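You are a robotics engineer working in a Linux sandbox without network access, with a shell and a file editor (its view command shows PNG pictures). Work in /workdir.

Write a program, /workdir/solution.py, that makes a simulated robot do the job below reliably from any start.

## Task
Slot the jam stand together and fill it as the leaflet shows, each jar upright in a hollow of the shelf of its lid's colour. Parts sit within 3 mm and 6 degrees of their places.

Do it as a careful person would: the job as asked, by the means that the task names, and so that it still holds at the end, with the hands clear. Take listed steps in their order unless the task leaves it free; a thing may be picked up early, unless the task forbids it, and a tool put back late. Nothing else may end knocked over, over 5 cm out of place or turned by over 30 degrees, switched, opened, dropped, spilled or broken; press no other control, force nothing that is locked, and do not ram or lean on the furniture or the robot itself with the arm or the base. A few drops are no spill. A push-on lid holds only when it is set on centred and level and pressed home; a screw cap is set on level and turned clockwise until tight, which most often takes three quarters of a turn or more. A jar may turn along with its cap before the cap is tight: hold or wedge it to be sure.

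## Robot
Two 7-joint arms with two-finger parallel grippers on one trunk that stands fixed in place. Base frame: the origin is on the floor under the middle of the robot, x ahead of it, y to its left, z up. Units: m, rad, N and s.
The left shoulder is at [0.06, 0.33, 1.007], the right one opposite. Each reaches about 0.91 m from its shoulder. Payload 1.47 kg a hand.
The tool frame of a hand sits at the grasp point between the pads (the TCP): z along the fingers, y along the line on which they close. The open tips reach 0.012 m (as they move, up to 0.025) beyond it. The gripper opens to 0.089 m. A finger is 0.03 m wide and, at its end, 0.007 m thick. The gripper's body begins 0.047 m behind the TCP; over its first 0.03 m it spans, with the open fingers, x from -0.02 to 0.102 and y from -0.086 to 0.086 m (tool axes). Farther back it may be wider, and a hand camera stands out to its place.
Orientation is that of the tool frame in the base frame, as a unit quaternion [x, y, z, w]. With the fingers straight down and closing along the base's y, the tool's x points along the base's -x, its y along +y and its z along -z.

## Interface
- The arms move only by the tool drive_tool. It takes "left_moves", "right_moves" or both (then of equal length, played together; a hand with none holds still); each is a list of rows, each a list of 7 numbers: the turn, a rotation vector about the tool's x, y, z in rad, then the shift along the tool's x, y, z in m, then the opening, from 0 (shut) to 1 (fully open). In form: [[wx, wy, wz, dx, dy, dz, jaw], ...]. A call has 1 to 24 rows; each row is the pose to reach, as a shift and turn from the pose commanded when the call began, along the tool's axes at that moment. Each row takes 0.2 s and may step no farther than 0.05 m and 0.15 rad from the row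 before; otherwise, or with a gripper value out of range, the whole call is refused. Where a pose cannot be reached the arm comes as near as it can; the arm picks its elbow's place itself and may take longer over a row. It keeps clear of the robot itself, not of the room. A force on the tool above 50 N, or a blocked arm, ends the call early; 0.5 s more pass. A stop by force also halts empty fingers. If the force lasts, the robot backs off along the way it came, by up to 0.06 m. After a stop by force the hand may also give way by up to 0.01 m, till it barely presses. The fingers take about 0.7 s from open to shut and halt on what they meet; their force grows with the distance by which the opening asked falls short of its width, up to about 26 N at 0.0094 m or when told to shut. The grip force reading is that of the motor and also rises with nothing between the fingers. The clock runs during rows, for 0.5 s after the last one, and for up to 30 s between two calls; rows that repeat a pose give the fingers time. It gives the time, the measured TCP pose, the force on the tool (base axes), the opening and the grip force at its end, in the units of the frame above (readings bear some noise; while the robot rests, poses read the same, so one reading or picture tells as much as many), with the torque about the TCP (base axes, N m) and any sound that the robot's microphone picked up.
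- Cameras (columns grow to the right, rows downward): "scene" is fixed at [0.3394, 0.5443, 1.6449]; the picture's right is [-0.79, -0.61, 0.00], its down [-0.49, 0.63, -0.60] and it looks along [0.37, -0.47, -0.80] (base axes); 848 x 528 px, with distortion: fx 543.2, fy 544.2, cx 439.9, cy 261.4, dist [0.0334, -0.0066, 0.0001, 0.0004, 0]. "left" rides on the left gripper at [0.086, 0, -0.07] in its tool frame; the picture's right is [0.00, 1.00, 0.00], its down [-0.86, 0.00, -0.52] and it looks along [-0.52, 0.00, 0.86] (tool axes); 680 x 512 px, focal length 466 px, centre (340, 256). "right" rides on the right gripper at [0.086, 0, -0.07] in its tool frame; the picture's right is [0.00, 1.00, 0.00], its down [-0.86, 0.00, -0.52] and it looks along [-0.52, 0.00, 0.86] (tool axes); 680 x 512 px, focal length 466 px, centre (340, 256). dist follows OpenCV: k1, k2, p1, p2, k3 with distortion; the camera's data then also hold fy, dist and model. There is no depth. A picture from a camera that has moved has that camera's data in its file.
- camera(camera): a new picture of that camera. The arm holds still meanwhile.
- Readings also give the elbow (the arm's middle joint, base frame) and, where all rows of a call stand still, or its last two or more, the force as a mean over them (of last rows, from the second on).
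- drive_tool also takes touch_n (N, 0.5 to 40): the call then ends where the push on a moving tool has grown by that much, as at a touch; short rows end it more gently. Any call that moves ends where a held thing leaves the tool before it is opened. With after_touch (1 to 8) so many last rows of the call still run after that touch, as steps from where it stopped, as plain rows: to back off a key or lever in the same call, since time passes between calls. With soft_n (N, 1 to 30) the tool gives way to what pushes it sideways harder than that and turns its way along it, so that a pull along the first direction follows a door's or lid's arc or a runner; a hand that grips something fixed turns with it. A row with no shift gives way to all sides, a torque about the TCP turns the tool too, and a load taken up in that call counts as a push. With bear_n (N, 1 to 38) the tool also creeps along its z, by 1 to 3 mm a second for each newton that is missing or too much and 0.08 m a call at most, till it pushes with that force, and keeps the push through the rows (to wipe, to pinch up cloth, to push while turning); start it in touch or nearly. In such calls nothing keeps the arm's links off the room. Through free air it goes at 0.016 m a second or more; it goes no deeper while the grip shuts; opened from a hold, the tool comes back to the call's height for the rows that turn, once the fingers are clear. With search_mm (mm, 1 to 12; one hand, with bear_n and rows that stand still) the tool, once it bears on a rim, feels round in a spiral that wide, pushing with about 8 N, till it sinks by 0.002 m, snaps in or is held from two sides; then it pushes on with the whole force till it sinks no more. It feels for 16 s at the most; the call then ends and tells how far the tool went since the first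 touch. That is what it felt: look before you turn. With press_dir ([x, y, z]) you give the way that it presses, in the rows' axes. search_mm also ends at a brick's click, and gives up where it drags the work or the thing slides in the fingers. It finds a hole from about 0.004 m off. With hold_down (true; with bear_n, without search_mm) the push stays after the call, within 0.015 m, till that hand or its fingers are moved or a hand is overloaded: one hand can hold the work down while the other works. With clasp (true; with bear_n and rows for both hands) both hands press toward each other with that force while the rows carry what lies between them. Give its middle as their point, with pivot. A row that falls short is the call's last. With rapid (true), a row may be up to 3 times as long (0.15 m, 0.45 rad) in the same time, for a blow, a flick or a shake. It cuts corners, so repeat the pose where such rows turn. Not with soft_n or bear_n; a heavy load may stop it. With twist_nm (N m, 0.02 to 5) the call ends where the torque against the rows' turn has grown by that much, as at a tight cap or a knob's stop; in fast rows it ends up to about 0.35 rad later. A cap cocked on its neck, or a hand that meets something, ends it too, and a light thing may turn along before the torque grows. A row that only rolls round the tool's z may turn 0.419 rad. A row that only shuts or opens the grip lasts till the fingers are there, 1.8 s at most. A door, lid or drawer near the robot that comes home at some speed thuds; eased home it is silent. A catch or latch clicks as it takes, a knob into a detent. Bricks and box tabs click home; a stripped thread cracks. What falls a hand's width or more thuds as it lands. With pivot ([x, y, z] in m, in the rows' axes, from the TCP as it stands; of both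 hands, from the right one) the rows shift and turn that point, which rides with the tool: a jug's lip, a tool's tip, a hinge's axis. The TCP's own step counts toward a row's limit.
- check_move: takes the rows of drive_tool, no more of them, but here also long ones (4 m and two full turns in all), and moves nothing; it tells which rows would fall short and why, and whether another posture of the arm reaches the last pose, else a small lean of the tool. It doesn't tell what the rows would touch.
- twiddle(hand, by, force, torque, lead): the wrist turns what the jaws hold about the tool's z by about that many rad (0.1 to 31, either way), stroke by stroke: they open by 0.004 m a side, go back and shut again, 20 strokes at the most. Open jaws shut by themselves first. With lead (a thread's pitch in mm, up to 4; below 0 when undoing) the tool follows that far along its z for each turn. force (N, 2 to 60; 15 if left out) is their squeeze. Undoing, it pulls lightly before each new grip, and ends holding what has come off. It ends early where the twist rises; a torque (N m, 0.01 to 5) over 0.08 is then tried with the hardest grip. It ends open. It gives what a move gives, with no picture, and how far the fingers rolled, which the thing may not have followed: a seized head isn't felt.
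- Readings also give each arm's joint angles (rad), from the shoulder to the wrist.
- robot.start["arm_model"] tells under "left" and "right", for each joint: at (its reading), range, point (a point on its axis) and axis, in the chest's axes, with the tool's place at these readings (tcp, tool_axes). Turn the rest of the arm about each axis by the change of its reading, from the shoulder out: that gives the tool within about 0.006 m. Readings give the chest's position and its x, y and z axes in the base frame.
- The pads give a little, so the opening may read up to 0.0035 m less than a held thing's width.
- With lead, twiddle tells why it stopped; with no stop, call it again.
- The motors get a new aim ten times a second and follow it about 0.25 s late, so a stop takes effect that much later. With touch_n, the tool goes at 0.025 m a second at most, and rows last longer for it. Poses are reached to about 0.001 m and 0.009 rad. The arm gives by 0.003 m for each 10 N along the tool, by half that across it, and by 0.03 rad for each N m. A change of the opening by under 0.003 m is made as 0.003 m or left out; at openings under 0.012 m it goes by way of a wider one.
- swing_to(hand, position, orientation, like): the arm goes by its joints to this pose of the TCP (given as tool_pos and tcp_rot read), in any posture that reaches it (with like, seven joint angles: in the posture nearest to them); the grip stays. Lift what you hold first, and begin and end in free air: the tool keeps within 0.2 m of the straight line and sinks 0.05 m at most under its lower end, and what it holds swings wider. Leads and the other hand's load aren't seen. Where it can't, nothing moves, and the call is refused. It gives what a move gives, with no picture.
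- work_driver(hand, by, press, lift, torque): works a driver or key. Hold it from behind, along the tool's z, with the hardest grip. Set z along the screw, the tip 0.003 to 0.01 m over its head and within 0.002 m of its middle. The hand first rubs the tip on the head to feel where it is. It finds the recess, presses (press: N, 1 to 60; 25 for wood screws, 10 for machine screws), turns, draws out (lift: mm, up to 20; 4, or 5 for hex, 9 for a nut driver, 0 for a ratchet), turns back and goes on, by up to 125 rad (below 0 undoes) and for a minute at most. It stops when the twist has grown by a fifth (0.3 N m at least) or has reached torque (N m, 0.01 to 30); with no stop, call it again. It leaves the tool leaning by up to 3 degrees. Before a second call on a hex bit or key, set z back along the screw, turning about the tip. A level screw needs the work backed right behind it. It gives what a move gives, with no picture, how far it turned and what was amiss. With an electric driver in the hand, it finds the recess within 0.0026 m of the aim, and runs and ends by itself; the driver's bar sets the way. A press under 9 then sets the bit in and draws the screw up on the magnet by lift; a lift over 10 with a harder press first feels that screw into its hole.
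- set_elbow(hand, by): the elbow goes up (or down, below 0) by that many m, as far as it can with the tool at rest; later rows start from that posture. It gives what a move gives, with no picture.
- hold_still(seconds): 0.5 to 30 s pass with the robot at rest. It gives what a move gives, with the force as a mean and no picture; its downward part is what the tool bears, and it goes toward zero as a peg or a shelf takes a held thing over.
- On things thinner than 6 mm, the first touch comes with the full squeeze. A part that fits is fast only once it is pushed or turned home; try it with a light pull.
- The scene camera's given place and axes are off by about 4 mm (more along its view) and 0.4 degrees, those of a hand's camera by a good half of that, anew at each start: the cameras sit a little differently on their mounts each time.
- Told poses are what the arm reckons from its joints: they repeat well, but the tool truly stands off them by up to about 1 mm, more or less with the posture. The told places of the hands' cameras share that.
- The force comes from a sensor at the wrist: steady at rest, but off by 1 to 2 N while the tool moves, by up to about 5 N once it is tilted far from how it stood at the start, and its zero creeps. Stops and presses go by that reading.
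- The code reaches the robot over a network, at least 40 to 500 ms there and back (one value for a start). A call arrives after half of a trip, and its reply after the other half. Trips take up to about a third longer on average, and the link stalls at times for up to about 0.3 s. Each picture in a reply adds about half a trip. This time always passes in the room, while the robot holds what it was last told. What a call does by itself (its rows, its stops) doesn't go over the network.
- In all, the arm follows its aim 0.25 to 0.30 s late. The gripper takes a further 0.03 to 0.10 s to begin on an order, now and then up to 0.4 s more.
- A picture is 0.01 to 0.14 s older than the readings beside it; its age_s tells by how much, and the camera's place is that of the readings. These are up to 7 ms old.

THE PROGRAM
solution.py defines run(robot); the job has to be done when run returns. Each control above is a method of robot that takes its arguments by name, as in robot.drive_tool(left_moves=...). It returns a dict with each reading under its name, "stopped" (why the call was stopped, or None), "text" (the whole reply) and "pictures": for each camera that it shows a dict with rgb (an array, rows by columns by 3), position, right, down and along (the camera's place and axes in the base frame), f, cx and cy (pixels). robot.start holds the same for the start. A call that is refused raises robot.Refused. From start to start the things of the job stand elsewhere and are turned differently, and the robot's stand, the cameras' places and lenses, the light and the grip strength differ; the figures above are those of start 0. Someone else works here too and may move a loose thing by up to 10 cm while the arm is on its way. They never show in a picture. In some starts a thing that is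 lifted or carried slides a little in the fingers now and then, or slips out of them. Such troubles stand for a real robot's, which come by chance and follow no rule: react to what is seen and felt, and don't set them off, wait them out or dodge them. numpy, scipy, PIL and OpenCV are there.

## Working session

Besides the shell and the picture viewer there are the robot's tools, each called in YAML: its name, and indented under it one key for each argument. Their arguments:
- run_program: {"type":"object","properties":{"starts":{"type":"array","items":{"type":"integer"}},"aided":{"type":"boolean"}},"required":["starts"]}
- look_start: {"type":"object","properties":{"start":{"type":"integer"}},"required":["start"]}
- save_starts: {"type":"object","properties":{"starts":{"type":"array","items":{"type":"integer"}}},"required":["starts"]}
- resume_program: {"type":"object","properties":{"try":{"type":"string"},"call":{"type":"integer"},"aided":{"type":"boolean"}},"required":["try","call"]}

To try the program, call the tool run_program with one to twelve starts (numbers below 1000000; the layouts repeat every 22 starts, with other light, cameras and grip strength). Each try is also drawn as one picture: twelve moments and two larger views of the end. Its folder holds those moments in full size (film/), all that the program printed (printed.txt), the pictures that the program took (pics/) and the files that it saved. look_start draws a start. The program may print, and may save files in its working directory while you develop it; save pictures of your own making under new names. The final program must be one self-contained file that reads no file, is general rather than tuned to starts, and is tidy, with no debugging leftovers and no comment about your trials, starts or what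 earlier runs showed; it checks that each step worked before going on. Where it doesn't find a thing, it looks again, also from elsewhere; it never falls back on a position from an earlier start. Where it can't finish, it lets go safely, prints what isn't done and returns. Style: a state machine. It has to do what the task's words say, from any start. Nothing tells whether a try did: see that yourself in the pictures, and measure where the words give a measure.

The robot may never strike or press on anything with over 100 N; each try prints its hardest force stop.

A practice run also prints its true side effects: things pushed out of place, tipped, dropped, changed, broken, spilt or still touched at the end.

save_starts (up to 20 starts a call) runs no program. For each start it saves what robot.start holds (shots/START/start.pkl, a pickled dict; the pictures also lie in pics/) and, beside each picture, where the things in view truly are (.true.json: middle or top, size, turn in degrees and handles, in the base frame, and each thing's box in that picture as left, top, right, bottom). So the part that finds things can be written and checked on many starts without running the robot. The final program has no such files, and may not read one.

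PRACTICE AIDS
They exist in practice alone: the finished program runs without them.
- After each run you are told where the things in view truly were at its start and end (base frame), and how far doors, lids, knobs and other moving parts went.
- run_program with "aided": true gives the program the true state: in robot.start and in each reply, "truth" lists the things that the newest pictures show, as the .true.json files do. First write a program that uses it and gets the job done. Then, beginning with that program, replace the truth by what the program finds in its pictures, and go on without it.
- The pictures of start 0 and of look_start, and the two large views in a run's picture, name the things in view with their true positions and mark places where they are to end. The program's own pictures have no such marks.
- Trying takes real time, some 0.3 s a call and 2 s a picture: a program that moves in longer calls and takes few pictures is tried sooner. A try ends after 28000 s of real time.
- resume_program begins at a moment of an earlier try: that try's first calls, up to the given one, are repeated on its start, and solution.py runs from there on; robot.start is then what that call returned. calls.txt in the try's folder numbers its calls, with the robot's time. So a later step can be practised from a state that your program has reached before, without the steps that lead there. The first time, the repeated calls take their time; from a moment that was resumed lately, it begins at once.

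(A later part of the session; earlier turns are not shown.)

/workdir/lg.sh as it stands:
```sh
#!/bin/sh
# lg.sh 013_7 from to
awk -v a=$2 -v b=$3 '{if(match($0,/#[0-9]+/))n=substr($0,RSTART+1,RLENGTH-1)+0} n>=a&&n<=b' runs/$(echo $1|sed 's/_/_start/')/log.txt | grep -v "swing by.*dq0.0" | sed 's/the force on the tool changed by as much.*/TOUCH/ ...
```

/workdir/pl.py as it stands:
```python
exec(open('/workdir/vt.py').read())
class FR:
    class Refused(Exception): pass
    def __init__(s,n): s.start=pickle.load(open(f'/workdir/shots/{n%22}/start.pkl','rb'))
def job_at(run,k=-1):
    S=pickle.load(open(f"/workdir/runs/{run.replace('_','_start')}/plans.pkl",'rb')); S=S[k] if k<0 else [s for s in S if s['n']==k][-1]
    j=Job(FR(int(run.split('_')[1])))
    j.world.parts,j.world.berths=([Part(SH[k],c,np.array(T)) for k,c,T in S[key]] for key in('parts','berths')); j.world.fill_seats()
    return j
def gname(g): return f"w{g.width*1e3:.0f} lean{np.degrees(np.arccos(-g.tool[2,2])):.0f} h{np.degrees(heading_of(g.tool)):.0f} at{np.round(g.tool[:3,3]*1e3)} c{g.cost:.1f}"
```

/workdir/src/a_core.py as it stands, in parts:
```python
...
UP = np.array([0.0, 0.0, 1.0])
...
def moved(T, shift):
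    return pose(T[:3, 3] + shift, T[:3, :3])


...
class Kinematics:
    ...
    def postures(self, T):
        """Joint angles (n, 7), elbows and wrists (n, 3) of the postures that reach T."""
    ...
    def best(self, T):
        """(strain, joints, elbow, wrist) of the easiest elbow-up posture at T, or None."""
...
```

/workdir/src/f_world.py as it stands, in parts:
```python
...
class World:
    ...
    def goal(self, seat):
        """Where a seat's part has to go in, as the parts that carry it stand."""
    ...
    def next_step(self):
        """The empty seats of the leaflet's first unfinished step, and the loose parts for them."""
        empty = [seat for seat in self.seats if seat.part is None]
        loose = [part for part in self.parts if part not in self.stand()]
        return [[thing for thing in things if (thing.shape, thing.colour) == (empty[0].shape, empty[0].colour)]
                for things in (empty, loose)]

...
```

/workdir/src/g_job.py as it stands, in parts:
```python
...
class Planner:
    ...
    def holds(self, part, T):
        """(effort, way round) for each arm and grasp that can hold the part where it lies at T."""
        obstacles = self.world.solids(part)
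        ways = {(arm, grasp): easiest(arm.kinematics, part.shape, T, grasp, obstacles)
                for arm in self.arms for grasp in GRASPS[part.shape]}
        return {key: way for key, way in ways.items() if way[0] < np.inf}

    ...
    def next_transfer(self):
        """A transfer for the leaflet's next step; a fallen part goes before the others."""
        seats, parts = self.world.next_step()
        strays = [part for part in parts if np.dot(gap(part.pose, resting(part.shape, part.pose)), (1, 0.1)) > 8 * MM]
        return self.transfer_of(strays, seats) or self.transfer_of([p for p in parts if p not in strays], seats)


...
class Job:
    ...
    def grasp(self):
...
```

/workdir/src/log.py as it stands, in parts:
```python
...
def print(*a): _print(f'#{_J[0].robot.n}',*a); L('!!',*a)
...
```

run_program:
  starts: [0,1,8,10,13,14,15,17,19,21]
  aided: true

```text
start 0: the program ran to its end; ended at 872 s after 528 calls; force stops 0; side effects: none; picture: runs/018_start0/film.png
truly, at the start (base frame, m): slate foot middle [0.741, -0.071, 0.76], turned -13.0 degrees; stepped side middle [0.715, 0.163, 0.815], turned -99.0 degrees; stepped side middle [0.709, 0.119, 0.815], turned -99.0 degrees; red jar shelf middle [0.741, 0.329, 0.768], turned -9.0 degrees; red jam jar middle [0.632, -0.265, 0.776], turned -94.0 degrees; red jam jar middle [0.678, -0.384, 0.776], turned -134.0 degrees; red jam jar middle [0.736, -0.33, 0.776], turned -174.0 degrees; orange jar shelf middle [0.754, 0.416, 0.768], turned -9.0 degrees; orange jam jar middle [0.628, -0.323, 0.776], turned -54.0 degrees; orange jam jar middle [0.686, -0.268, 0.776], turned -94.0 degrees; orange jam jar middle [0.732, -0.388, 0.776], turned -134.0 degrees; purple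 jar shelf middle [0.727, 0.242, 0.768], turned -9.0 degrees; purple jam jar middle [0.625, -0.381, 0.776], turned -14.0 degrees; purple jam jar middle [0.682, -0.326, 0.776], turned -54.0 degrees; purple jam jar middle [0.746, -0.265, 0.776], turned -77.0 degrees; rimmed jar board middle [0.682, -0.326, 0.756], turned -94.0 degrees
truly, at the end (base frame, m): slate foot middle [0.741, -0.071, 0.76], turned -13.0 degrees; stepped side middle [0.835, -0.093, 0.816], turned -13.0 degrees; stepped side middle [0.648, -0.05, 0.817], turned -13.0 degrees; red jar shelf middle [0.727, -0.131, 0.811], turned -13.0 degrees; red jam jar middle [0.671, -0.118, 0.831], turned 178.0 degrees; red jam jar middle [0.784, -0.144, 0.831], turned -179.0 degrees; red jam jar middle [0.728, -0.131, 0.831], turned -126.0 degrees; orange jar shelf middle [0.741, -0.072, 0.839], turned -13.0 degrees; orange jam jar middle [0.798, -0.085, 0.859], turned -111.0 degrees; orange jam jar middle [0.742, -0.072, 0.859], turned -61.0 degrees; orange jam jar middle [0.685, -0.059, 0.859], turned -116.0 degrees; purple jar shelf middle [0.756, -0.012, 0.867], turned -13.0 degrees; purple jam jar middle [0.756, -0.013, 0.887], turned -27.0 degrees; purple jam jar middle [0.7, 0.001, 0.887], turned 8.0 degrees; purple jam jar middle [0.813, -0.025, 0.887], turned -46.0 degrees
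#48 CARRY: the arm fell short
#49 CARRY: the arm fell short
#211 press [('1.7', 'orange shelf', -3)]
#235 press [('4.6', 'purple shelf', -1)]
#235 press [('4.6', 'purple shelf', -1)]
#235 press [('4.6', 'purple shelf', -1)]
#278 press [('1.5', 'red shelf', -3)]
#527 The stand is built and filled.
#528 t 871.8 MB 460

start 1: the program ran to its end; ended at 965 s after 534 calls; force stops 0; side effects: none; picture: runs/018_start1/film.png
truly, at the start (base frame, m): slate foot middle [0.494, -0.031, 0.76], turned -173.0 degrees; stepped side middle [0.42, 0.192, 0.815], turned -79.0 degrees; stepped side middle [0.428, 0.148, 0.815], turned -79.0 degrees; red jar shelf middle [0.389, 0.358, 0.768], turned 11.0 degrees; red jam jar middle [0.461, -0.227, 0.776], turned -72.0 degrees; red jam jar middle [0.549, -0.321, 0.776], turned -112.0 degrees; red jam jar middle [0.582, -0.249, 0.776], turned -152.0 degrees; orange jar shelf middle [0.373, 0.444, 0.768], turned 11.0 degrees; orange jam jar middle [0.479, -0.282, 0.776], turned -32.0 degrees; orange jam jar middle [0.512, -0.21, 0.776], turned -72.0 degrees; orange jam jar middle [0.6, -0.304, 0.776], turned -112.0 degrees; purple jar shelf middle [0.405, 0.271, 0.768], turned 11.0 degrees; purple jam jar middle [0.497, -0.338, 0.776], turned 8.0 degrees; purple jam jar middle [0.53, -0.266, 0.776], turned -32.0 degrees; purple jam jar middle [0.563, -0.193, 0.776], turned -72.0 degrees; rimmed jar board middle [0.53, -0.266, 0.756], turned -72.0 degrees
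truly, at the end (base frame, m): slate foot middle [0.494, -0.031, 0.76], turned -173.0 degrees; stepped side middle [0.399, -0.042, 0.817], turned -173.0 degrees; stepped side middle [0.59, -0.02, 0.816], turned -173.0 degrees; red jar shelf middle [0.487, 0.03, 0.811], turned -173.0 degrees; red jam jar middle [0.488, 0.03, 0.831], turned -65.0 degrees; red jam jar middle [0.545, 0.037, 0.831], turned -166.0 degrees; red jam jar middle [0.43, 0.023, 0.831], turned -129.0 degrees; orange jar shelf middle [0.494, -0.031, 0.84], turned 7.0 degrees; orange jam jar middle [0.437, -0.038, 0.86], turned -71.0 degrees; orange jam jar middle [0.494, -0.03, 0.86], turned 40.0 degrees; orange jam jar middle [0.552, -0.023, 0.859], turned 135.0 degrees; purple jar shelf middle [0.501, -0.091, 0.867], turned -173.0 degrees; purple jam jar middle [0.444, -0.097, 0.887], turned -30.0 degrees; purple jam jar middle [0.501, -0.091, 0.887], turned -175.0 degrees; purple jam jar middle [0.56, -0.084, 0.887], turned 70.0 degrees
#174 press [('2.0', 'purple shelf', -1)]
#191 press [('1.6', 'purple shelf', -1)]
#336 APPROACH: the orange jar is not where it was
#512 press [('1.6', 'purple shelf', -1)]
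#533 The stand is built and filled.
#534 t 964.5 MB 463

start 8: the program ran to its end; ended at 793 s after 450 calls; force stops 0; side effects: none; picture: runs/018_start8/film.png
truly, at the start (base frame, m): slate foot middle [0.647, -0.046, 0.76], turned 18.0 degrees; stepped side middle [0.614, 0.173, 0.815], turned -86.0 degrees; stepped side middle [0.617, 0.128, 0.815], turned -86.0 degrees; red jar shelf middle [0.602, 0.341, 0.768], turned 4.0 degrees; red jam jar middle [0.594, -0.24, 0.776], turned -82.0 degrees; red jam jar middle [0.664, -0.347, 0.776], turned -122.0 degrees; red jam jar middle [0.709, -0.282, 0.776], turned -162.0 degrees; orange jar shelf middle [0.596, 0.429, 0.768], turned 4.0 degrees; orange jam jar middle [0.602, -0.297, 0.776], turned -42.0 degrees; orange jam jar middle [0.647, -0.232, 0.776], turned -82.0 degrees; orange jam jar middle [0.717, -0.339, 0.776], turned -122.0 degrees; purple jar shelf middle [0.608, 0.253, 0.768], turned 4.0 degrees; purple jam jar middle [0.61, -0.355, 0.776], turned -2.0 degrees; purple jam jar middle [0.655, -0.29, 0.776], turned -42.0 degrees; purple jam jar middle [0.701, -0.225, 0.776], turned -82.0 degrees; ribbed parts board middle [0.606, 0.291, 0.759], turned -86.0 degrees
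truly, at the end (base frame, m): slate foot middle [0.647, -0.046, 0.76], turned 18.0 degrees; stepped side middle [0.738, -0.017, 0.817], turned 17.0 degrees; stepped side middle [0.555, -0.075, 0.816], turned 18.0 degrees; red jar shelf middle [0.665, -0.104, 0.811], turned -162.0 degrees; red jam jar middle [0.61, -0.122, 0.831], turned -141.0 degrees; red jam jar middle [0.665, -0.104, 0.831], turned -164.0 degrees; red jam jar middle [0.721, -0.087, 0.832], turned -70.0 degrees; orange jar shelf middle [0.647, -0.046, 0.839], turned 17.0 degrees; orange jam jar middle [0.647, -0.046, 0.859], turned 156.0 degrees; orange jam jar middle [0.702, -0.028, 0.859], turned -5.0 degrees; orange jam jar middle [0.591, -0.064, 0.859], turned 90.0 degrees; purple jar shelf middle [0.629, 0.012, 0.867], turned 17.0 degrees; purple jam jar middle [0.574, -0.005, 0.887], turned -14.0 degrees; purple jam jar middle [0.628, 0.013, 0.887], turned 110.0 degrees; purple jam jar middle [0.684, 0.03, 0.887], turned -95.0 degrees
#449 The stand is built and filled.
#450 t 793.2 MB 460

start 10: the program ran to its end; ended at 869 s after 503 calls; force stops 0; side effects: none; picture: runs/018_start10/film.png
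truly, at the start (base frame, m): slate foot middle [0.661, -0.234, 0.76], turned -94.0 degrees; stepped side middle [0.713, -0.017, 0.815], turned -103.0 degrees; stepped side middle [0.703, -0.061, 0.815], turned -103.0 degrees; red jar shelf middle [0.753, 0.146, 0.768], turned -13.0 degrees; red jam jar middle [0.558, -0.403, 0.776], turned -103.0 degrees; red jam jar middle [0.585, -0.528, 0.776], turned -143.0 degrees; red jam jar middle [0.651, -0.483, 0.776], turned 177.0 degrees; orange jar shelf middle [0.773, 0.232, 0.768], turned -13.0 degrees; orange jam jar middle [0.545, -0.459, 0.776], turned -63.0 degrees; orange jam jar middle [0.611, -0.415, 0.776], turned -103.0 degrees; orange jam jar middle [0.641, -0.552, 0.776], turned 79.0 degrees; purple jar shelf middle [0.732, 0.061, 0.768], turned -13.0 degrees; purple jam jar middle [0.532, -0.516, 0.776], turned -23.0 degrees; purple jam jar middle [0.598, -0.471, 0.776], turned -63.0 degrees; purple jam jar middle [0.663, -0.426, 0.776], turned -103.0 degrees; rimmed jar board middle [0.598, -0.471, 0.756], turned -103.0 degrees
truly, at the end (base frame, m): slate foot middle [0.661, -0.234, 0.76], turned -94.0 degrees; stepped side middle [0.654, -0.33, 0.816], turned -94.0 degrees; stepped side middle [0.668, -0.138, 0.816], turned -94.0 degrees; red jar shelf middle [0.6, -0.229, 0.811], turned -94.0 degrees; orange jar shelf middle [0.661, -0.234, 0.839], turned -95.0 degrees; orange jam jar middle [0.666, -0.175, 0.859], turned -122.0 degrees; purple jar shelf middle [0.722, -0.239, 0.867], turned 86.0 degrees; purple jam jar middle [0.723, -0.239, 0.887], turned 10.0 degrees; purple jam jar middle [0.718, -0.297, 0.887], turned 38.0 degrees; purple jam jar middle [0.726, -0.181, 0.887], turned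 -35.0 degrees
#406 APPROACH: the red jar is not where it was
#502 The stand is built and filled.
#503 t 868.5 MB 460

start 13: the program ran to its end; ended at 846 s after 423 calls; force stops 0; side effects: none; picture: runs/018_start13/film.png
truly, at the start (base frame, m): slate foot middle [0.634, 0.011, 0.76], turned -77.0 degrees; stepped side middle [0.603, 0.249, 0.815], turned -75.0 degrees; stepped side middle [0.615, 0.206, 0.815], turned -75.0 degrees; red jar shelf middle [0.559, 0.411, 0.768], turned 15.0 degrees; red jam jar middle [0.619, -0.171, 0.776], turned -77.0 degrees; red jam jar middle [0.698, -0.272, 0.776], turned -117.0 degrees; red jam jar middle [0.737, -0.203, 0.776], turned -157.0 degrees; orange jar shelf middle [0.535, 0.496, 0.768], turned 15.0 degrees; orange jam jar middle [0.632, -0.228, 0.776], turned -37.0 degrees; orange jam jar middle [0.672, -0.159, 0.776], turned -77.0 degrees; orange jam jar middle [0.751, -0.259, 0.776], turned -117.0 degrees; purple jar shelf middle [0.582, 0.326, 0.768], turned 15.0 degrees; purple jam jar middle [0.646, -0.284, 0.776], turned 3.0 degrees; purple jam jar middle [0.685, -0.215, 0.776], turned -37.0 degrees; purple jam jar middle [0.724, -0.146, 0.776], turned -77.0 degrees; copper hopper middle [0.315, -0.806, 0.773], turned 148.0 degrees
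truly, at the end (base frame, m): slate foot middle [0.634, 0.011, 0.76], turned -77.0 degrees; stepped side middle [0.656, -0.082, 0.817], turned -77.0 degrees; stepped side middle [0.612, 0.105, 0.817], turned -77.0 degrees; red jar shelf middle [0.575, -0.003, 0.811], turned -77.0 degrees; red jam jar middle [0.588, -0.059, 0.831], turned 56.0 degrees; red jam jar middle [0.575, -0.002, 0.831], turned 47.0 degrees; red jam jar middle [0.562, 0.054, 0.831], turned -158.0 degrees; orange jar shelf middle [0.634, 0.011, 0.839], turned 103.0 degrees; orange jam jar middle [0.621, 0.068, 0.859], turned -159.0 degrees; orange jam jar middle [0.633, 0.011, 0.859], turned -78.0 degrees; orange jam jar middle [0.648, -0.045, 0.859], turned -111.0 degrees; purple jar shelf middle [0.694, 0.025, 0.867], turned -77.0 degrees; purple jam jar middle [0.708, -0.031, 0.887], turned -45.0 degrees; purple jam jar middle [0.694, 0.025, 0.887], turned -8.0 degrees; purple jam jar middle [0.681, 0.081, 0.887], turned -48.0 degrees
#422 The stand is built and filled.
#423 t 845.0 MB 459

start 14: the program ran to its end; ended at 830 s after 501 calls; force stops 0; side effects: none; picture: runs/018_start14/film.png
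truly, at the start (base frame, m): slate foot middle [0.604, -0.141, 0.76], turned -100.0 degrees; stepped side middle [0.597, 0.105, 0.815], turned -98.0 degrees; stepped side middle [0.591, 0.061, 0.815], turned -98.0 degrees; red jar shelf middle [0.621, 0.272, 0.768], turned -8.0 degrees; red jam jar middle [0.461, -0.307, 0.776], turned -99.0 degrees; red jam jar middle [0.495, -0.43, 0.776], turned -139.0 degrees; red jam jar middle [0.558, -0.381, 0.776], turned -179.0 degrees; orange jar shelf middle [0.634, 0.359, 0.768], turned -8.0 degrees; orange jam jar middle [0.451, -0.364, 0.776], turned -59.0 degrees; orange jam jar middle [0.514, -0.316, 0.776], turned -99.0 degrees; orange jam jar middle [0.548, -0.439, 0.776], turned -139.0 degrees; purple jar shelf middle [0.608, 0.184, 0.768], turned -8.0 degrees; purple jam jar middle [0.442, -0.421, 0.776], turned -19.0 degrees; purple jam jar middle [0.505, -0.373, 0.776], turned -59.0 degrees; purple jam jar middle [0.567, -0.324, 0.776], turned -99.0 degrees; rimmed jar board middle [0.505, -0.373, 0.756], turned -99.0 degrees
truly, at the end (base frame, m): slate foot middle [0.604, -0.141, 0.76], turned -100.0 degrees; stepped side middle [0.621, -0.046, 0.816], turned -100.0 degrees; stepped side middle [0.588, -0.235, 0.817], turned -100.0 degrees; red jar shelf middle [0.544, -0.13, 0.811], turned 80.0 degrees; red jam jar middle [0.544, -0.13, 0.831], turned -49.0 degrees; red jam jar middle [0.535, -0.187, 0.831], turned 16.0 degrees; orange jar shelf middle [0.604, -0.141, 0.839], turned 80.0 degrees; orange jam jar middle [0.605, -0.14, 0.859], turned -175.0 degrees; orange jam jar middle [0.616, -0.083, 0.859], turned -79.0 degrees; orange jam jar middle [0.595, -0.197, 0.859], turned -74.0 degrees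; purple jar shelf middle [0.664, -0.151, 0.867], turned 80.0 degrees; purple jam jar middle [0.655, -0.208, 0.887], turned 47.0 degrees; purple jam jar middle [0.675, -0.094, 0.887], turned 36.0 degrees; purple jam jar middle [0.665, -0.151, 0.887], turned -3.0 degrees
#169 press [('2.6', 'purple shelf', -1)]
#193 press [('1.8', 'purple shelf', -1)]
#500 The stand is built and filled.
#501 t 829.8 MB 463

start 15: the program ran to its end; ended at 867 s after 495 calls; force stops 0; side effects: none; picture: runs/018_start15/film.png
truly, at the start (base frame, m): slate foot middle [0.605, -0.444, 0.76], turned -120.0 degrees; stepped side middle [0.7, -0.241, 0.815], turned -131.0 degrees; stepped side middle [0.671, -0.275, 0.815], turned -131.0 degrees; red jar shelf middle [0.809, -0.113, 0.768], turned -41.0 degrees; red jam jar middle [0.402, -0.54, 0.776], turned -121.0 degrees; red jam jar middle [0.389, -0.667, 0.776], turned -161.0 degrees; red jam jar middle [0.465, -0.645, 0.776], turned 159.0 degrees; orange jar shelf middle [0.866, -0.047, 0.768], turned -41.0 degrees; orange jam jar middle [0.372, -0.59, 0.776], turned -81.0 degrees; orange jam jar middle [0.448, -0.568, 0.776], turned -121.0 degrees; orange jam jar middle [0.435, -0.695, 0.776], turned -161.0 degrees; purple jar shelf middle [0.752, -0.18, 0.768], turned -41.0 degrees; purple jam jar middle [0.342, -0.639, 0.776], turned -41.0 degrees; purple jam jar middle [0.418, -0.618, 0.776], turned -81.0 degrees; purple jam jar middle [0.495, -0.596, 0.776], turned -121.0 degrees; rimmed jar board middle [0.418, -0.618, 0.756], turned -121.0 degrees
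truly, at the end (base frame, m): slate foot middle [0.605, -0.444, 0.76], turned -120.0 degrees; stepped side middle [0.653, -0.361, 0.816], turned -120.0 degrees; stepped side middle [0.558, -0.528, 0.816], turned -120.0 degrees; red jar shelf middle [0.552, -0.414, 0.811], turned -120.0 degrees; red jam jar middle [0.581, -0.364, 0.831], turned 149.0 degrees; red jam jar middle [0.552, -0.414, 0.831], turned 4.0 degrees; red jam jar middle [0.524, -0.464, 0.831], turned 69.0 degrees; orange jar shelf middle [0.605, -0.444, 0.839], turned -120.0 degrees; orange jam jar middle [0.635, -0.394, 0.859], turned 38.0 degrees; orange jam jar middle [0.606, -0.444, 0.859], turned 119.0 degrees; orange jam jar middle [0.576, -0.494, 0.859], turned -161.0 degrees; purple jar shelf middle [0.658, -0.474, 0.867], turned -120.0 degrees; purple jam jar middle [0.63, -0.525, 0.887], turned 34.0 degrees; purple jam jar middle [0.658, -0.474, 0.887], turned 129.0 degrees; purple jam jar middle [0.686, -0.424, 0.887], turned 29.0 degrees; rimmed jar board middle [0.418, -0.618, 0.756], turned -121.0 degrees
#31 missing [('jar', 'orange')]
#224 press [('2.0', 'purple shelf', -3)]
#348 APPROACH: the orange jar is not where it was
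#494 The stand is built and filled.
#495 t 867.4 MB 461

start 17: the program ran to its end; ended at 869 s after 488 calls; force stops 0; side effects: none; picture: runs/018_start17/film.png
truly, at the start (base frame, m): slate foot middle [0.619, 0.006, 0.76], turned -85.0 degrees; stepped side middle [0.558, 0.219, 0.815], turned -77.0 degrees; stepped side middle [0.568, 0.175, 0.815], turned -77.0 degrees; red jar shelf middle [0.521, 0.382, 0.768], turned 13.0 degrees; red jam jar middle [0.475, -0.206, 0.776], turned -87.0 degrees; red jam jar middle [0.535, -0.319, 0.776], turned -127.0 degrees; red jam jar middle [0.586, -0.258, 0.776], turned -167.0 degrees; orange jar shelf middle [0.502, 0.468, 0.768], turned 13.0 degrees; orange jam jar middle [0.478, -0.264, 0.776], turned -47.0 degrees; orange jam jar middle [0.529, -0.203, 0.776], turned -87.0 degrees; orange jam jar middle [0.589, -0.316, 0.776], turned -127.0 degrees; purple jar shelf middle [0.54, 0.297, 0.768], turned 13.0 degrees; purple jam jar middle [0.481, -0.322, 0.776], turned -7.0 degrees; purple jam jar middle [0.532, -0.261, 0.776], turned -47.0 degrees; purple jam jar middle [0.583, -0.2, 0.776], turned -87.0 degrees; rimmed jar board middle [0.532, -0.261, 0.756], turned -87.0 degrees
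truly, at the end (base frame, m): slate foot middle [0.619, 0.006, 0.76], turned -85.0 degrees; stepped side middle [0.61, 0.101, 0.817], turned -85.0 degrees; stepped side middle [0.628, -0.09, 0.816], turned -85.0 degrees; red jar shelf middle [0.558, 0.0, 0.811], turned -85.0 degrees; red jam jar middle [0.564, -0.057, 0.831], turned -37.0 degrees; red jam jar middle [0.553, 0.058, 0.831], turned -155.0 degrees; red jam jar middle [0.559, 0.0, 0.831], turned 153.0 degrees; orange jar shelf middle [0.62, 0.006, 0.839], turned 95.0 degrees; orange jam jar middle [0.626, -0.052, 0.859], turned 50.0 degrees; orange jam jar middle [0.62, 0.005, 0.859], turned 144.0 degrees; orange jam jar middle [0.615, 0.064, 0.859], turned -17.0 degrees; purple jar shelf middle [0.68, 0.011, 0.867], turned -85.0 degrees; purple jam jar middle [0.681, 0.011, 0.887], turned 16.0 degrees; purple jam jar middle [0.687, -0.047, 0.887], turned 153.0 degrees; purple jam jar middle [0.676, 0.068, 0.887], turned -54.0 degrees
#188 press [('1.6', 'purple shelf', -1)]
#298 APPROACH: the orange jar is not where it was
#487 The stand is built and filled.
#488 t 869.1 MB 462

start 19: the program ran to its end; ended at 893 s after 497 calls; force stops 0; side effects: none; picture: runs/018_start19/film.png
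truly, at the start (base frame, m): slate foot middle [0.549, -0.158, 0.76], turned -179.0 degrees; stepped side middle [0.617, 0.08, 0.815], turned -101.0 degrees; stepped side middle [0.608, 0.035, 0.815], turned -101.0 degrees; red jar shelf middle [0.648, 0.245, 0.768], turned -11.0 degrees; red jam jar middle [0.506, -0.337, 0.776], turned -96.0 degrees; red jam jar middle [0.548, -0.458, 0.776], turned -136.0 degrees; red jam jar middle [0.607, -0.406, 0.776], turned -176.0 degrees; orange jar shelf middle [0.664, 0.331, 0.768], turned -11.0 degrees; orange jam jar middle [0.5, -0.395, 0.776], turned -56.0 degrees; orange jam jar middle [0.56, -0.343, 0.776], turned -96.0 degrees; orange jam jar middle [0.602, -0.463, 0.776], turned -136.0 degrees; purple jar shelf middle [0.631, 0.158, 0.768], turned -11.0 degrees; purple jam jar middle [0.494, -0.453, 0.776], turned -16.0 degrees; purple jam jar middle [0.554, -0.4, 0.776], turned -56.0 degrees; purple jam jar middle [0.613, -0.348, 0.776], turned -96.0 degrees; rimmed jar board middle [0.554, -0.4, 0.756], turned -96.0 degrees
truly, at the end (base frame, m): slate foot middle [0.549, -0.158, 0.76], turned -179.0 degrees; stepped side middle [0.645, -0.157, 0.816], turned -179.0 degrees; stepped side middle [0.453, -0.159, 0.817], turned -179.0 degrees; red jar shelf middle [0.548, -0.097, 0.811], turned 1.0 degrees; red jam jar middle [0.606, -0.095, 0.831], turned 24.0 degrees; red jam jar middle [0.49, -0.097, 0.831], turned 150.0 degrees; red jam jar middle [0.548, -0.097, 0.831], turned -52.0 degrees; orange jar shelf middle [0.549, -0.158, 0.839], turned 0.0 degrees; orange jam jar middle [0.491, -0.158, 0.859], turned -26.0 degrees; orange jam jar middle [0.549, -0.158, 0.859], turned 24.0 degrees; orange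 jam jar middle [0.608, -0.157, 0.859], turned 30.0 degrees; purple jar shelf middle [0.55, -0.219, 0.867], turned 1.0 degrees; purple jam jar middle [0.608, -0.218, 0.887], turned 45.0 degrees; purple jam jar middle [0.492, -0.219, 0.887], turned -174.0 degrees; purple jam jar middle [0.55, -0.219, 0.887], turned -50.0 degrees
#170 press [('3.5', 'purple shelf', -1)]
#228 press [('1.7', 'purple shelf', -1)]
#398 APPROACH: the red jar is not where it was
#496 The stand is built and filled.
#497 t 893.1 MB 459

start 21: the program ran to its end; ended at 862 s after 488 calls; force stops 0; side effects: none; picture: runs/018_start21/film.png
truly, at the start (base frame, m): slate foot middle [0.631, -0.149, 0.76], turned -95.0 degrees; stepped side middle [0.705, 0.056, 0.815], turned -90.0 degrees; stepped side middle [0.704, 0.011, 0.815], turned -90.0 degrees; red jar shelf middle [0.706, 0.224, 0.768], turned 0.0 degrees; red jam jar middle [0.575, -0.326, 0.776], turned -98.0 degrees; red jam jar middle [0.613, -0.448, 0.776], turned -138.0 degrees; red jam jar middle [0.674, -0.398, 0.776], turned -178.0 degrees; orange jar shelf middle [0.707, 0.312, 0.768], turned 0.0 degrees; orange jam jar middle [0.567, -0.383, 0.776], turned -58.0 degrees; orange jam jar middle [0.628, -0.333, 0.776], turned -98.0 degrees; orange jam jar middle [0.666, -0.455, 0.776], turned -138.0 degrees; purple jar shelf middle [0.706, 0.136, 0.768], turned 0.0 degrees; purple jam jar middle [0.559, -0.44, 0.776], turned -18.0 degrees; purple jam jar middle [0.62, -0.39, 0.776], turned -58.0 degrees; purple jam jar middle [0.682, -0.34, 0.776], turned -98.0 degrees; rimmed jar board middle [0.62, -0.39, 0.756], turned -98.0 degrees
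truly, at the end (base frame, m): slate foot middle [0.631, -0.149, 0.76], turned -95.0 degrees; stepped side middle [0.623, -0.244, 0.816], turned -95.0 degrees; stepped side middle [0.638, -0.053, 0.817], turned -95.0 degrees; red jar shelf middle [0.57, -0.144, 0.811], turned 86.0 degrees; red jam jar middle [0.565, -0.202, 0.831], turned 48.0 degrees; red jam jar middle [0.57, -0.144, 0.831], turned 24.0 degrees; red jam jar middle [0.575, -0.086, 0.831], turned -167.0 degrees; orange jar shelf middle [0.631, -0.148, 0.839], turned -95.0 degrees; orange jam jar middle [0.625, -0.206, 0.859], turned -32.0 degrees; orange jam jar middle [0.631, -0.149, 0.859], turned 31.0 degrees; orange jam jar middle [0.636, -0.091, 0.859], turned 97.0 degrees; purple jar shelf middle [0.691, -0.154, 0.867], turned 85.0 degrees; purple jam jar middle [0.688, -0.212, 0.887], turned 83.0 degrees; purple jam jar middle [0.696, -0.096, 0.887], turned -167.0 degrees; purple jam jar middle [0.692, -0.154, 0.887], turned -177.0 degrees
#70 press [('2.1', 'side', -3)]
#415 APPROACH: the red jar is not where it was
#487 The stand is built and filled.
#488 t 861.4 MB 460
```

```bash
cd /workdir; cat score.py | head -30; python3 score.py 018; ./lg.sh 018_0 36 62 | cut -c1-200; cat br.sh
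```

```text
import sys,glob,pickle,numpy as np
SY={'purple':61,'orange':0,'red':-61}; SZ={'purple':93,'orange':65,'red':37}
for f in sorted(glob.glob(f'runs/{sys.argv[1]}_*/pics.pkl'),key=lambda f:int(f.split('start')[1].split('/')[0].split('_')[0])):
    P=pickle.load(open(f,'rb')); T=[]
    for p in P[::-1][:4]:
        for t in p['truth'] or []:
            if not any(u['name']==t['name'] and np.linalg.norm(np.subtract(u['centre'],t['centre']))<.01 for u in T): T.append(t)
    F=[t for t in T if 'foot' in t['name']]
    if not F: print(f,'no foot'); continue
    F=F[0]; a=np.radians(F['yaw']); R=np.array([[np.cos(a),-np.sin(a),0],[np.sin(a),np.cos(a),0],[0,0,1]]); out=[]
    for t in T:
        n=t['name']; c=(np.subtract(t['centre'],F['centre'])@R)*1e3-(0,0,10); k=n.split()[0]
        G=[(x,0,46.5) for x in(-96,96)] if 'side' in n else [(0,SY[k],SZ[k]+4)] if 'shelf' in n else [(x,SY[k],SZ[k]+24) for x in(-58,0,58)] if 'jam jar' in n else None
        if G: e=min((c-g for g in G),key=np.linalg.norm); out.append((np.linalg.norm(e),n,e))
    out.sort(key=lambda o:-o[0]); print(f[5:-9],len(out),' | '.join(f'{n} {d:.1f} {np.round(e,1)}' for d,n,e in out[:2]))
018_start0 14 purple jam jar 1.9 [ 1.6 -1.1  0. ] | purple jam jar 1.9 [ 1.9 -0.1  0. ]
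018_start1 14 purple jam jar 1.6 [-0.3 -1.6  0. ] | red jam jar 1.5 [-1.5 -0.3 -0. ]
018_start8 14 purple jam jar 1.4 [1.2 0.6 0. ] | red jam jar 1.4 [-0.3 -0.9  1. ]
018_start10 14 orange jam jar 1.5 [-1.2  0.9 -0. ] | purple jam jar 1.4 [0.7 1.2 0. ]
018_start13 14 purple jam jar 1.7 [-0.4  1.7  0. ] | orange jam jar 1.1 [-0.3  1.  -0. ]
018_start14 14 orange jam jar 2.1 [-1.2  1.7 -0. ] | orange jam jar 1.5 [-1.3  0.9 -0. ]
018_start15 14 stepped side 1.4 [ 0.2  1.3 -0.5] | purple jam jar 1.2 [-0.4  1.2  0. ]
018_start17 14 purple jam jar 2.2 [0.7 2.1 0. ] | orange jam jar 2.0 [ 0.4  1.9 -0. ]
018_start19 14 red jam jar 1.0 [-0.1 -1.  -0. ] | orange jam jar 1.0 [-0. -1. -0.]
018_start21 14 stepped side 1.5 [-0.2 -1.4  0.5] | purple jam jar 1.3 [-0.2  1.3  0. ]
  #36 t78 l n5  at[329.7 579.7 1149.9] err[-0.3 -0.3 -0.1] F[0.3 0.2 -0.1] w88.8  
  #37 t82 r swing by[304.9 709.9 -50.1] dq2.2 off0.3 
  #38 t87 r n14  at[635.4 131.3 911.2] err[0.5 0.7 0.1] F[0.7 -0.1 -0.1] w19.9  [1.4 0.9 -0.9 1.5 -0.6 0.5 1.6]
  #40 pic 10 right
     fit side n188 s0.88 d[0.5 0.0 2.7 0.2 -0.1 0.1]
  #41 t90 r n7  at[634.5 130.3 860.6] err[-0.3 -0.1 -0.5] F[0.9 0.1 -0.1] w19.9  
  #42 pic 11 right
     fit side n177 s0.89 d[0.2 0.1 -0.8 0.3 0.1 -0.1]
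GRASP #42 t90
  #43 t93 r n2 T3 at[635.2 130.3 801.6] err[0.4 -0.1 0.6] F[0.8 0.0 0.1] w19.9  
  #44 t94 r n2  at[635.1 130.4 801.7] err[0.3 0.0 0.7] F[1.3 0.2 0.2] w9.2  
  #45 pic 12 right
     fit side n92 s0.93 d[0.4 -0.1 -2.0 -0.6 0.2 -0.2]
  #46 t96 r n1  at[634.6 130.1 820.6] err[-0.2 -0.3 -0.4] F[1.2 -0.4 -1.1] w9.2  
CARRY #46 t96
  #48 t103 r n36  at[748.0 -109.9 864.3] err[-29.0 59.6 0.9] F[1.2 0.3 -0.8] w8.8  [0.2 1.5 -1.2 0.4 -0.9 -1.3 1.6]
!! CARRY: the arm fell short
RECOVER #48 t103
CARRY #48 t103
  #49 t104 r n10  at[748.2 -109.9 864.3] err[-28.8 59.6 0.9] F[1.3 0.0 -0.9] w8.8  [0.2 1.5 -1.2 0.4 -0.9 -1.3 1.6]
!! CARRY: the arm fell short
RECOVER #49 t104
CARRY #49 t104
  #51 t112 r n28  at[636.0 130.2 861.3] err[0.9 -0.2 -0.4] F[0.8 -0.1 -0.8] w8.8  [1.4 1.0 -0.9 1.5 -0.7 0.4 1.8]
  #53 pic 13 right
     fit side n89 s0.79 d[0.8 1.0 -0.5 0.2 -0.3 -0.1]
  #54 t116 r n6  at[635.8 130.3 825.8] err[0.3 -0.2 -0.0] F[0.9 0.0 -0.8] w8.8  
SEAT #54 t116
  #55 t117 r n1 T3 at[635.4 130.9 818.2] home[-0.1 0.4 16.4] F[0.7 -0.2 -0.8] w8.8  
  #56 pic 14 right
     fit side n89 s0.93 d[-0.6 0.4 -0.3 -0.0 -0.2 0.1]
  #57 t118 r n1  at[635.4 130.7 816.7] home[-0.2 0.3 15.0] F[0.7 -0.2 -0.8] w8.8  
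  #58 t119 r n1 T3 at[635.6 130.2 811.4] home[-0.0 -0.2 9.7] F[0.7 -0.3 -1.0] w9.2  TOUCH
  #59 t121 r n1 T5 at[635.6 129.9 801.5] home[-0.0 -0.5 -0.2] F[0.2 -1.4 0.8] w9.2  TOUCH
RELEASE #59 t121
  #60 t122 r n2  at[635.6 129.9 801.5] home[-0.0 -0.5 -0.2] F[0.8 -0.1 0.0] w19.5  
  #61 t124 r n1  at[635.5 130.1 821.5] home[-0.1 -0.3 19.8] F[0.8 -0.1 0.0] w19.5  
  #62 t125 r n4  at[635.3 129.9 911.2] home[-0.3 -0.5 109.5] F[0.7 -0.5 -0.3] w19.5  
CHECK #62 t125
#!/bin/sh
# brief log: states, plans, finds, setbacks
./lg.sh $1 $2 $3 | grep -E "^!!|==|found|forget|SOUND|REFUSED|^(SEEK|INSPECT|PRESS)| off " | cut -c1-150
```

```bash
cd /workdir; ./br.sh 018_0 0 300;  ./lg.sh 018_0 62 90 | grep -v "fit\|pic" | cut -c1-160
```

```text
  == side right cost 3.6 lean 60 at[-0.0 -74.3 32.5] w9 from[708.4 120.0 768.5] to[832.8 -97.0 770.0] 
!! CARRY: the arm fell short
!! CARRY: the arm fell short
  off 
  == side right cost 3.6 lean 60 at[-0.0 -74.3 32.5] w9 from[715.2 164.4 768.4] to[832.8 -97.0 770.0] 
  off si[-0.1 -0.3 0.1]
  == side right cost 0.7 lean 45 at[-0.0 -3.6 43.9] w9 from[709.0 119.9 768.6] to[647.0 -49.2 770.5] 
  off si[0.2 0.4 0.2]
  == purple shelf left cost 0.6 lean 30 at[-2.5 0.0 17.3] w58 from[726.9 242.4 773.0] to[754.5 -11.5 872.5] 
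  off sh[-0.1 0.1 -0.0]
INSPECT #158 t261
  off si[0.3 -0.3 -0.1] si[0.4 -0.1 -0.2] sh[0.2 -0.3 -0.4]
  == orange shelf left cost 2.5 lean 30 at[-2.3 -24.0 23.5] w10 from[753.0 417.7 773.2] to[740.8 -70.6 844.3] 
  off sh[0.3 -0.1 1.3]
INSPECT #199 t331
  off si[0.7 -0.4 -0.0] si[0.4 -0.2 -0.1] sh[0.3 -0.4 -0.2] sh[0.3 -0.1 1.3]
PRESS #211 t353
!! press [('1.7', 'orange shelf', -3)]
INSPECT #223 t378
  off si[5.4 -0.4 0.0] si[5.1 -0.2 -0.1] sh[4.6 -0.1 0.2] sh[3.3 -0.2 0.1]
PRESS #235 t400
!! press [('4.6', 'purple shelf', -1)]
PRESS #235 t400
!! press [('4.6', 'purple shelf', -1)]
PRESS #235 t400
!! press [('4.6', 'purple shelf', -1)]
  == red shelf left cost 2.9 lean 45 at[-6.7 -24.0 22.7] w10 from[740.0 330.5 773.2] to[729.1 -130.4 816.2] 
  #237 REFUSED swing_to it found no way there; nothing moved
  off sh[2.7 -0.4 1.0]
INSPECT #266 t460
  off si[4.5 -0.2 0.4] si[4.1 0.0 0.3] sh[3.8 0.0 0.7] sh[2.8 -0.1 0.6] sh[2.1 -0.6 1.5]
PRESS #278 t483
!! press [('1.5', 'red shelf', -3)]
INSPECT #286 t502
  off si[4.6 -0.3 0.2] si[4.1 -0.1 0.1] sh[3.9 0.1 0.5] sh[2.7 -0.1 0.5] sh[2.0 -0.2 0.3]
  == purple jar right cost 0.7 lean 30 at[-5.9 -0.0 -1.7] w38 from[745.8 -264.6 796.4] to[814.5 -25.3 908.0] 
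  #62 t125 r n4  at[635.3 129.9 911.2] home[-0.3 -0.5 109.5] F[0.7 -0.5 -0.3] w19.5  
CHECK #62 t125
  #63 t126 r n5  at[635.6 130.3 911.3] err[-0.0 -0.0 -0.2] F[1.0 -0.2 -0.1] w19.5  
  off 
PLAN #65 t127
  == side right cost 3.6 lean 60 at[-0.0 -74.3 32.5] w9 from[715.2 164.4 768.4] to[832.8 -97.0 770.0] 
APPROACH #65 t127
  #66 t130 r n7  at[642.0 175.1 910.6] err[0.3 0.1 -0.4] F[0.8 0.2 -0.2] w19.5  
  #69 t133 r n7  at[642.1 173.9 861.0] err[0.6 -0.7 -0.1] F[0.7 -0.2 0.0] w19.5  
GRASP #70 t133
  #71 t136 r n2 T3 at[641.7 174.9 801.4] err[0.1 -0.1 0.1] F[0.6 -0.1 0.1] w19.5  
  #72 t137 r n2  at[641.8 174.9 801.5] err[0.2 -0.1 0.2] F[0.8 -0.3 0.0] w8.8  
  #74 t139 r n1  at[641.8 174.5 821.5] err[0.2 -0.5 0.2] F[0.8 -0.1 -1.0] w8.8  
CARRY #74 t139
  #76 t151 r n44  at[777.4 -170.2 862.7] err[0.4 -0.6 -0.2] F[1.0 0.1 -0.7] w8.8  [-0.7 1.6 1.6 1.2 -0.7 0.9 -1.2]
  #79 t154 r n8  at[817.5 -166.1 827.8] err[0.2 0.3 -0.4] F[1.1 0.4 -0.9] w8.8  
SEAT #79 t154
  #80 t155 r n1 T3 at[817.7 -166.4 820.7] home[0.4 0.0 16.5] F[1.2 0.2 -0.6] w8.8  
  #82 t156 r n1  at[817.6 -166.3 819.4] home[0.1 0.2 15.2] F[1.2 0.3 -0.7] w8.8  
  #83 t157 r n1 T3 at[817.8 -166.7 816.8] home[0.3 -0.2 12.6] F[1.2 0.2 0.2] w8.8  TOUCH
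  #84 t159 r n1 T5 at[817.6 -166.8 814.2] home[0.1 -0.3 10.0] F[1.6 0.7 -0.2] w8.8  TOUCH
  #85 t160 r n1  at[817.4 -166.7 819.9] home[-0.1 -0.2 15.7] F[1.0 0.4 -0.9] w8.8  
  #86 t160 r n1 T3 at[817.5 -166.5 820.2] home[0.0 -0.0 16.0] F[1.1 0.4 -0.7] w8.8  
  #88 t161 r n1  at[817.6 -166.3 818.9] home[0.3 -0.1 14.8] F[1.2 0.4 -0.8] w8.8  
  #89 t163 r n1 T3 at[817.5 -165.9 808.2] home[0.2 0.3 4.1] F[2.0 1.0 -1.6] w8.8  TOUCH
  #90 t165 r n1 T8 at[817.7 -165.9 802.6] home[0.4 0.3 -1.5] F[1.4 0.7 1.0] w8.8  TOUCH
RELEASE #90 t165
```

```bash
cd /workdir && cat > tmp/z4.py <<'E'
exec(open('/workdir/pl.py').read())
j=job_at('018_0',65); W=j.world
t=j.planner.next_transfer(); k=t.arm.kinematics
np.set_printoptions(precision=2,suppress=True)
for T in (moved(t.start@t.grasp.tool,.06*UP),moved(t.end@t.grasp.tool,(-.04,0,.06)),t.end@t.grasp.tool):
    print(T[:3,3],k.best(T))
    q,e,w=k.postures(T)
    for i in range(0,len(q),max(1,len(q)//10)): print('   ',q[i],e[i])
seats,parts=W.next_step()
for s in seats:
    pl=j.planner.holds(parts[0],W.goal(s))
    print(s.place[0,3],len(pl))
    if len(pl)<15:
        for (a,g),(e,T) in pl.items(): print('  ',a.hand,gname(g),round(e,2),[(a,g) in j.planner.holds(p,p.pose) for p in parts])
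E
python3 tmp/z4.py; ./br.sh 018_0 480 530
```

```text
[0.64 0.18 0.86] (np.float64(0.04671990719949777), array([ 1.37,  1.12, -0.82,  1.29, -0.51,  0.52,  1.65]), array([ 0.15, -0.06,  1.1 ]), array([0.42, 0.13, 0.99]))
    [-1.56 -1.87  1.35  1.22  1.26  0.82  0.8 ] [ 0.11 -0.05  0.93]
    [ 1.6   1.61 -1.45  1.26  0.78  0.6   0.95] [ 0.1  -0.04  0.99]
    [ 1.58  1.46 -1.28  1.29  0.47  0.52  1.1 ] [ 0.11 -0.04  1.02]
    [ 1.54  1.36 -1.16  1.31  0.19  0.48  1.25] [ 0.12 -0.04  1.05]
    [ 1.49  1.26 -1.05  1.31 -0.06  0.47  1.4 ] [ 0.13 -0.05  1.07]
    [ 1.43  1.18 -0.93  1.3  -0.33  0.49  1.55] [ 0.14 -0.06  1.09]
    [ 1.33  1.09 -0.75  1.28 -0.62  0.55  1.7 ] [ 0.16 -0.07  1.11]
    [ 1.15  0.99 -0.45  1.24 -0.98  0.68  1.85] [ 0.19 -0.09  1.13]
    [ 0.26  1.79  1.78  1.3  -2.9   1.72  1.5 ] [ 0.33 -0.21  0.95]
    [ 0.24  1.59  1.55  1.29 -2.63  1.65  1.65] [ 0.33 -0.21  1.  ]
    [ 0.29  1.35  1.24  1.26 -2.3   1.5   1.8 ] [ 0.32 -0.2   1.05]
    [ 0.62  1.01  0.49  1.21 -1.69  1.1   1.95] [ 0.27 -0.15  1.12]
[ 0.78 -0.17  0.86] (np.float64(0.040202388453164775), array([-0.4 ,  1.09,  0.68,  1.19,  0.59,  0.89, -1.8 ]), array([ 0.33, -0.41,  1.11]), array([ 0.66, -0.35,  1.  ]))
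    [ 0.02  0.98 -0.08  1.14  1.25  1.19 -2.  ] [ 0.33 -0.33  1.13]
    [-0.26  1.02  0.42  1.17  0.85  0.99 -1.9 ] [ 0.33 -0.38  1.12]
    [-0.4   1.09  0.68  1.19  0.59  0.89 -1.8 ] [ 0.33 -0.41  1.11]
    [-0.5   1.16  0.86  1.21  0.36  0.84 -1.7 ] [ 0.33 -0.43  1.09]
    [-0.56  1.24  1.01  1.21  0.16  0.81 -1.6 ] [ 0.33 -0.45  1.07]
    [-0.61  1.33  1.14  1.22 -0.04  0.81 -1.5 ] [ 0.32 -0.46  1.06]
    [-0.65  1.42  1.26  1.21 -0.24  0.82 -1.4 ] [ 0.32 -0.47  1.04]
    [-0.67  1.52  1.39  1.2  -0.45  0.86 -1.3 ] [ 0.32 -0.47  1.01]
    [-0.68  1.65  1.55  1.18 -0.69  0.93 -1.2 ] [ 0.32 -0.47  0.98]
    [-0.66  1.81  1.78  1.16 -0.99  1.05 -1.1 ] [ 0.32 -0.47  0.95]
    [ 0.42  1.17 -0.9   1.14  1.89  1.57 -2.  ] [ 0.34 -0.25  1.09]
    [ 0.54  1.4  -1.32  1.17  2.29  1.79 -1.9 ] [ 0.34 -0.22  1.04]
    [ 0.57  1.56 -1.54  1.19  2.56  1.9  -1.8 ] [ 0.34 -0.22  1.01]
    [ 0.56  1.7  -1.71  1.21  2.78  1.96 -1.7 ] [ 0.33 -0.22  0.98]
[ 0.82 -0.17  0.8 ] (np.float64(0.7939340833938489), array([-0.32,  1.47,  0.9 ,  0.72,  0.18,  0.99, -1.65]), array([ 0.35, -0.38,  1.  ]), array([ 0.7 , -0.36,  0.93]))
    [-0.09  1.35  0.17  0.66  0.98  1.15 -1.85] [ 0.36 -0.35  1.02]
    [-0.17  1.37  0.43  0.68  0.71  1.08 -1.8 ] [ 0.36 -0.36  1.02]
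    [-0.23  1.4   0.62  0.7   0.51  1.04 -1.75] [ 0.36 -0.37  1.01]
    [-0.28  1.43  0.77  0.71  0.34  1.01 -1.7 ] [ 0.35 -0.38  1.01]
    [-0.32  1.47  0.9   0.72  0.18  0.99 -1.65] [ 0.35 -0.38  1.  ]
    [-0.35  1.51  1.03  0.72  0.02  0.99 -1.6 ] [ 0.35 -0.39  1.  ]
    [-0.37  1.56  1.15  0.72 -0.13  0.99 -1.55] [ 0.35 -0.39  0.99]
    [-0.39  1.61  1.28  0.71 -0.28  1.   -1.5 ] [ 0.35 -0.39  0.98]
    [-0.4   1.66  1.42  0.7  -0.45  1.03 -1.45] [ 0.35 -0.39  0.97]
    [-0.4   1.73  1.58  0.69 -0.64  1.06 -1.4 ] [ 0.35 -0.39  0.96]
    [-0.38  1.8   1.8   0.67 -0.88  1.12 -1.35] [ 0.35 -0.39  0.95]
    [-0.32  1.91  2.2   0.64 -1.28  1.25 -1.3 ] [ 0.35 -0.38  0.94]
    [ 0.25  1.51 -1.06  0.66  2.16  1.54 -1.85] [ 0.36 -0.3   1.  ]
    [ 0.29  1.6  -1.33  0.68  2.43  1.62 -1.8 ] [ 0.36 -0.3   0.99]
    [ 0.3   1.67 -1.53  0.7   2.63  1.67 -1.75] [ 0.35 -0.29  0.98]
    [ 0.3   1.73 -1.69  0.71  2.8   1.7  -1.7 ] [ 0.35 -0.29  0.97]
    [ 0.21  1.95 -2.3   0.71 -2.86  1.71 -1.5 ] [ 0.35 -0.31  0.93]
-0.096 142
0.096 9
   left w61 lean65 h0 at[-22.  61.  83.] c1.8 0.49 [False, False]
   left w61 lean75 h0 at[-21.  61.  85.] c2.1 0.69 [False, False]
   right w9 lean60 h90 at[ -0. -74.  33.] c2.2 1.0 [True, True]
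   right w22 lean30 h0 at[-12.   0.  89.] c1.1 0.38 [False, False]
   right w22 lean45 h0 at[-17.   0.  87.] c1.4 0.2 [False, False]
   right w61 lean45 h180 at[-23.  61.  86.] c1.5 0.28 [False, False]
   right w61 lean60 h180 at[-23.  61.  83.] c1.6 0.23 [False, False]
   right w61 lean65 h0 at[-22.  61.  83.] c1.8 0.25 [False, False]
   right w61 lean75 h0 at[-21.  61.  85.] c2.1 0.29 [False, False]
  off ja[2.8 -0.1 0.4]
  == red jar right cost 0.7 lean 10 at[-2.1 -0.0 -0.3] w38 from[631.5 -264.9 796.0] to[670.6 -117.4 852.4] 
  off ja[3.1 -0.6 0.4]
INSPECT #514 t844
  off si[1.5 -0.3 0.5] si[0.8 -0.0 0.3] sh[1.1 0.1 0.5] sh[0.7 -0.1 0.3] sh[0.7 -0.8 1.0] ja[1.6 0.1 1.0] ja[1.3 -0.1 1.0] ja[1.6 0.1 1.0] ja[1.2 -0.4
!! The stand is built and filled.
!! t 871.8 MB 460
```

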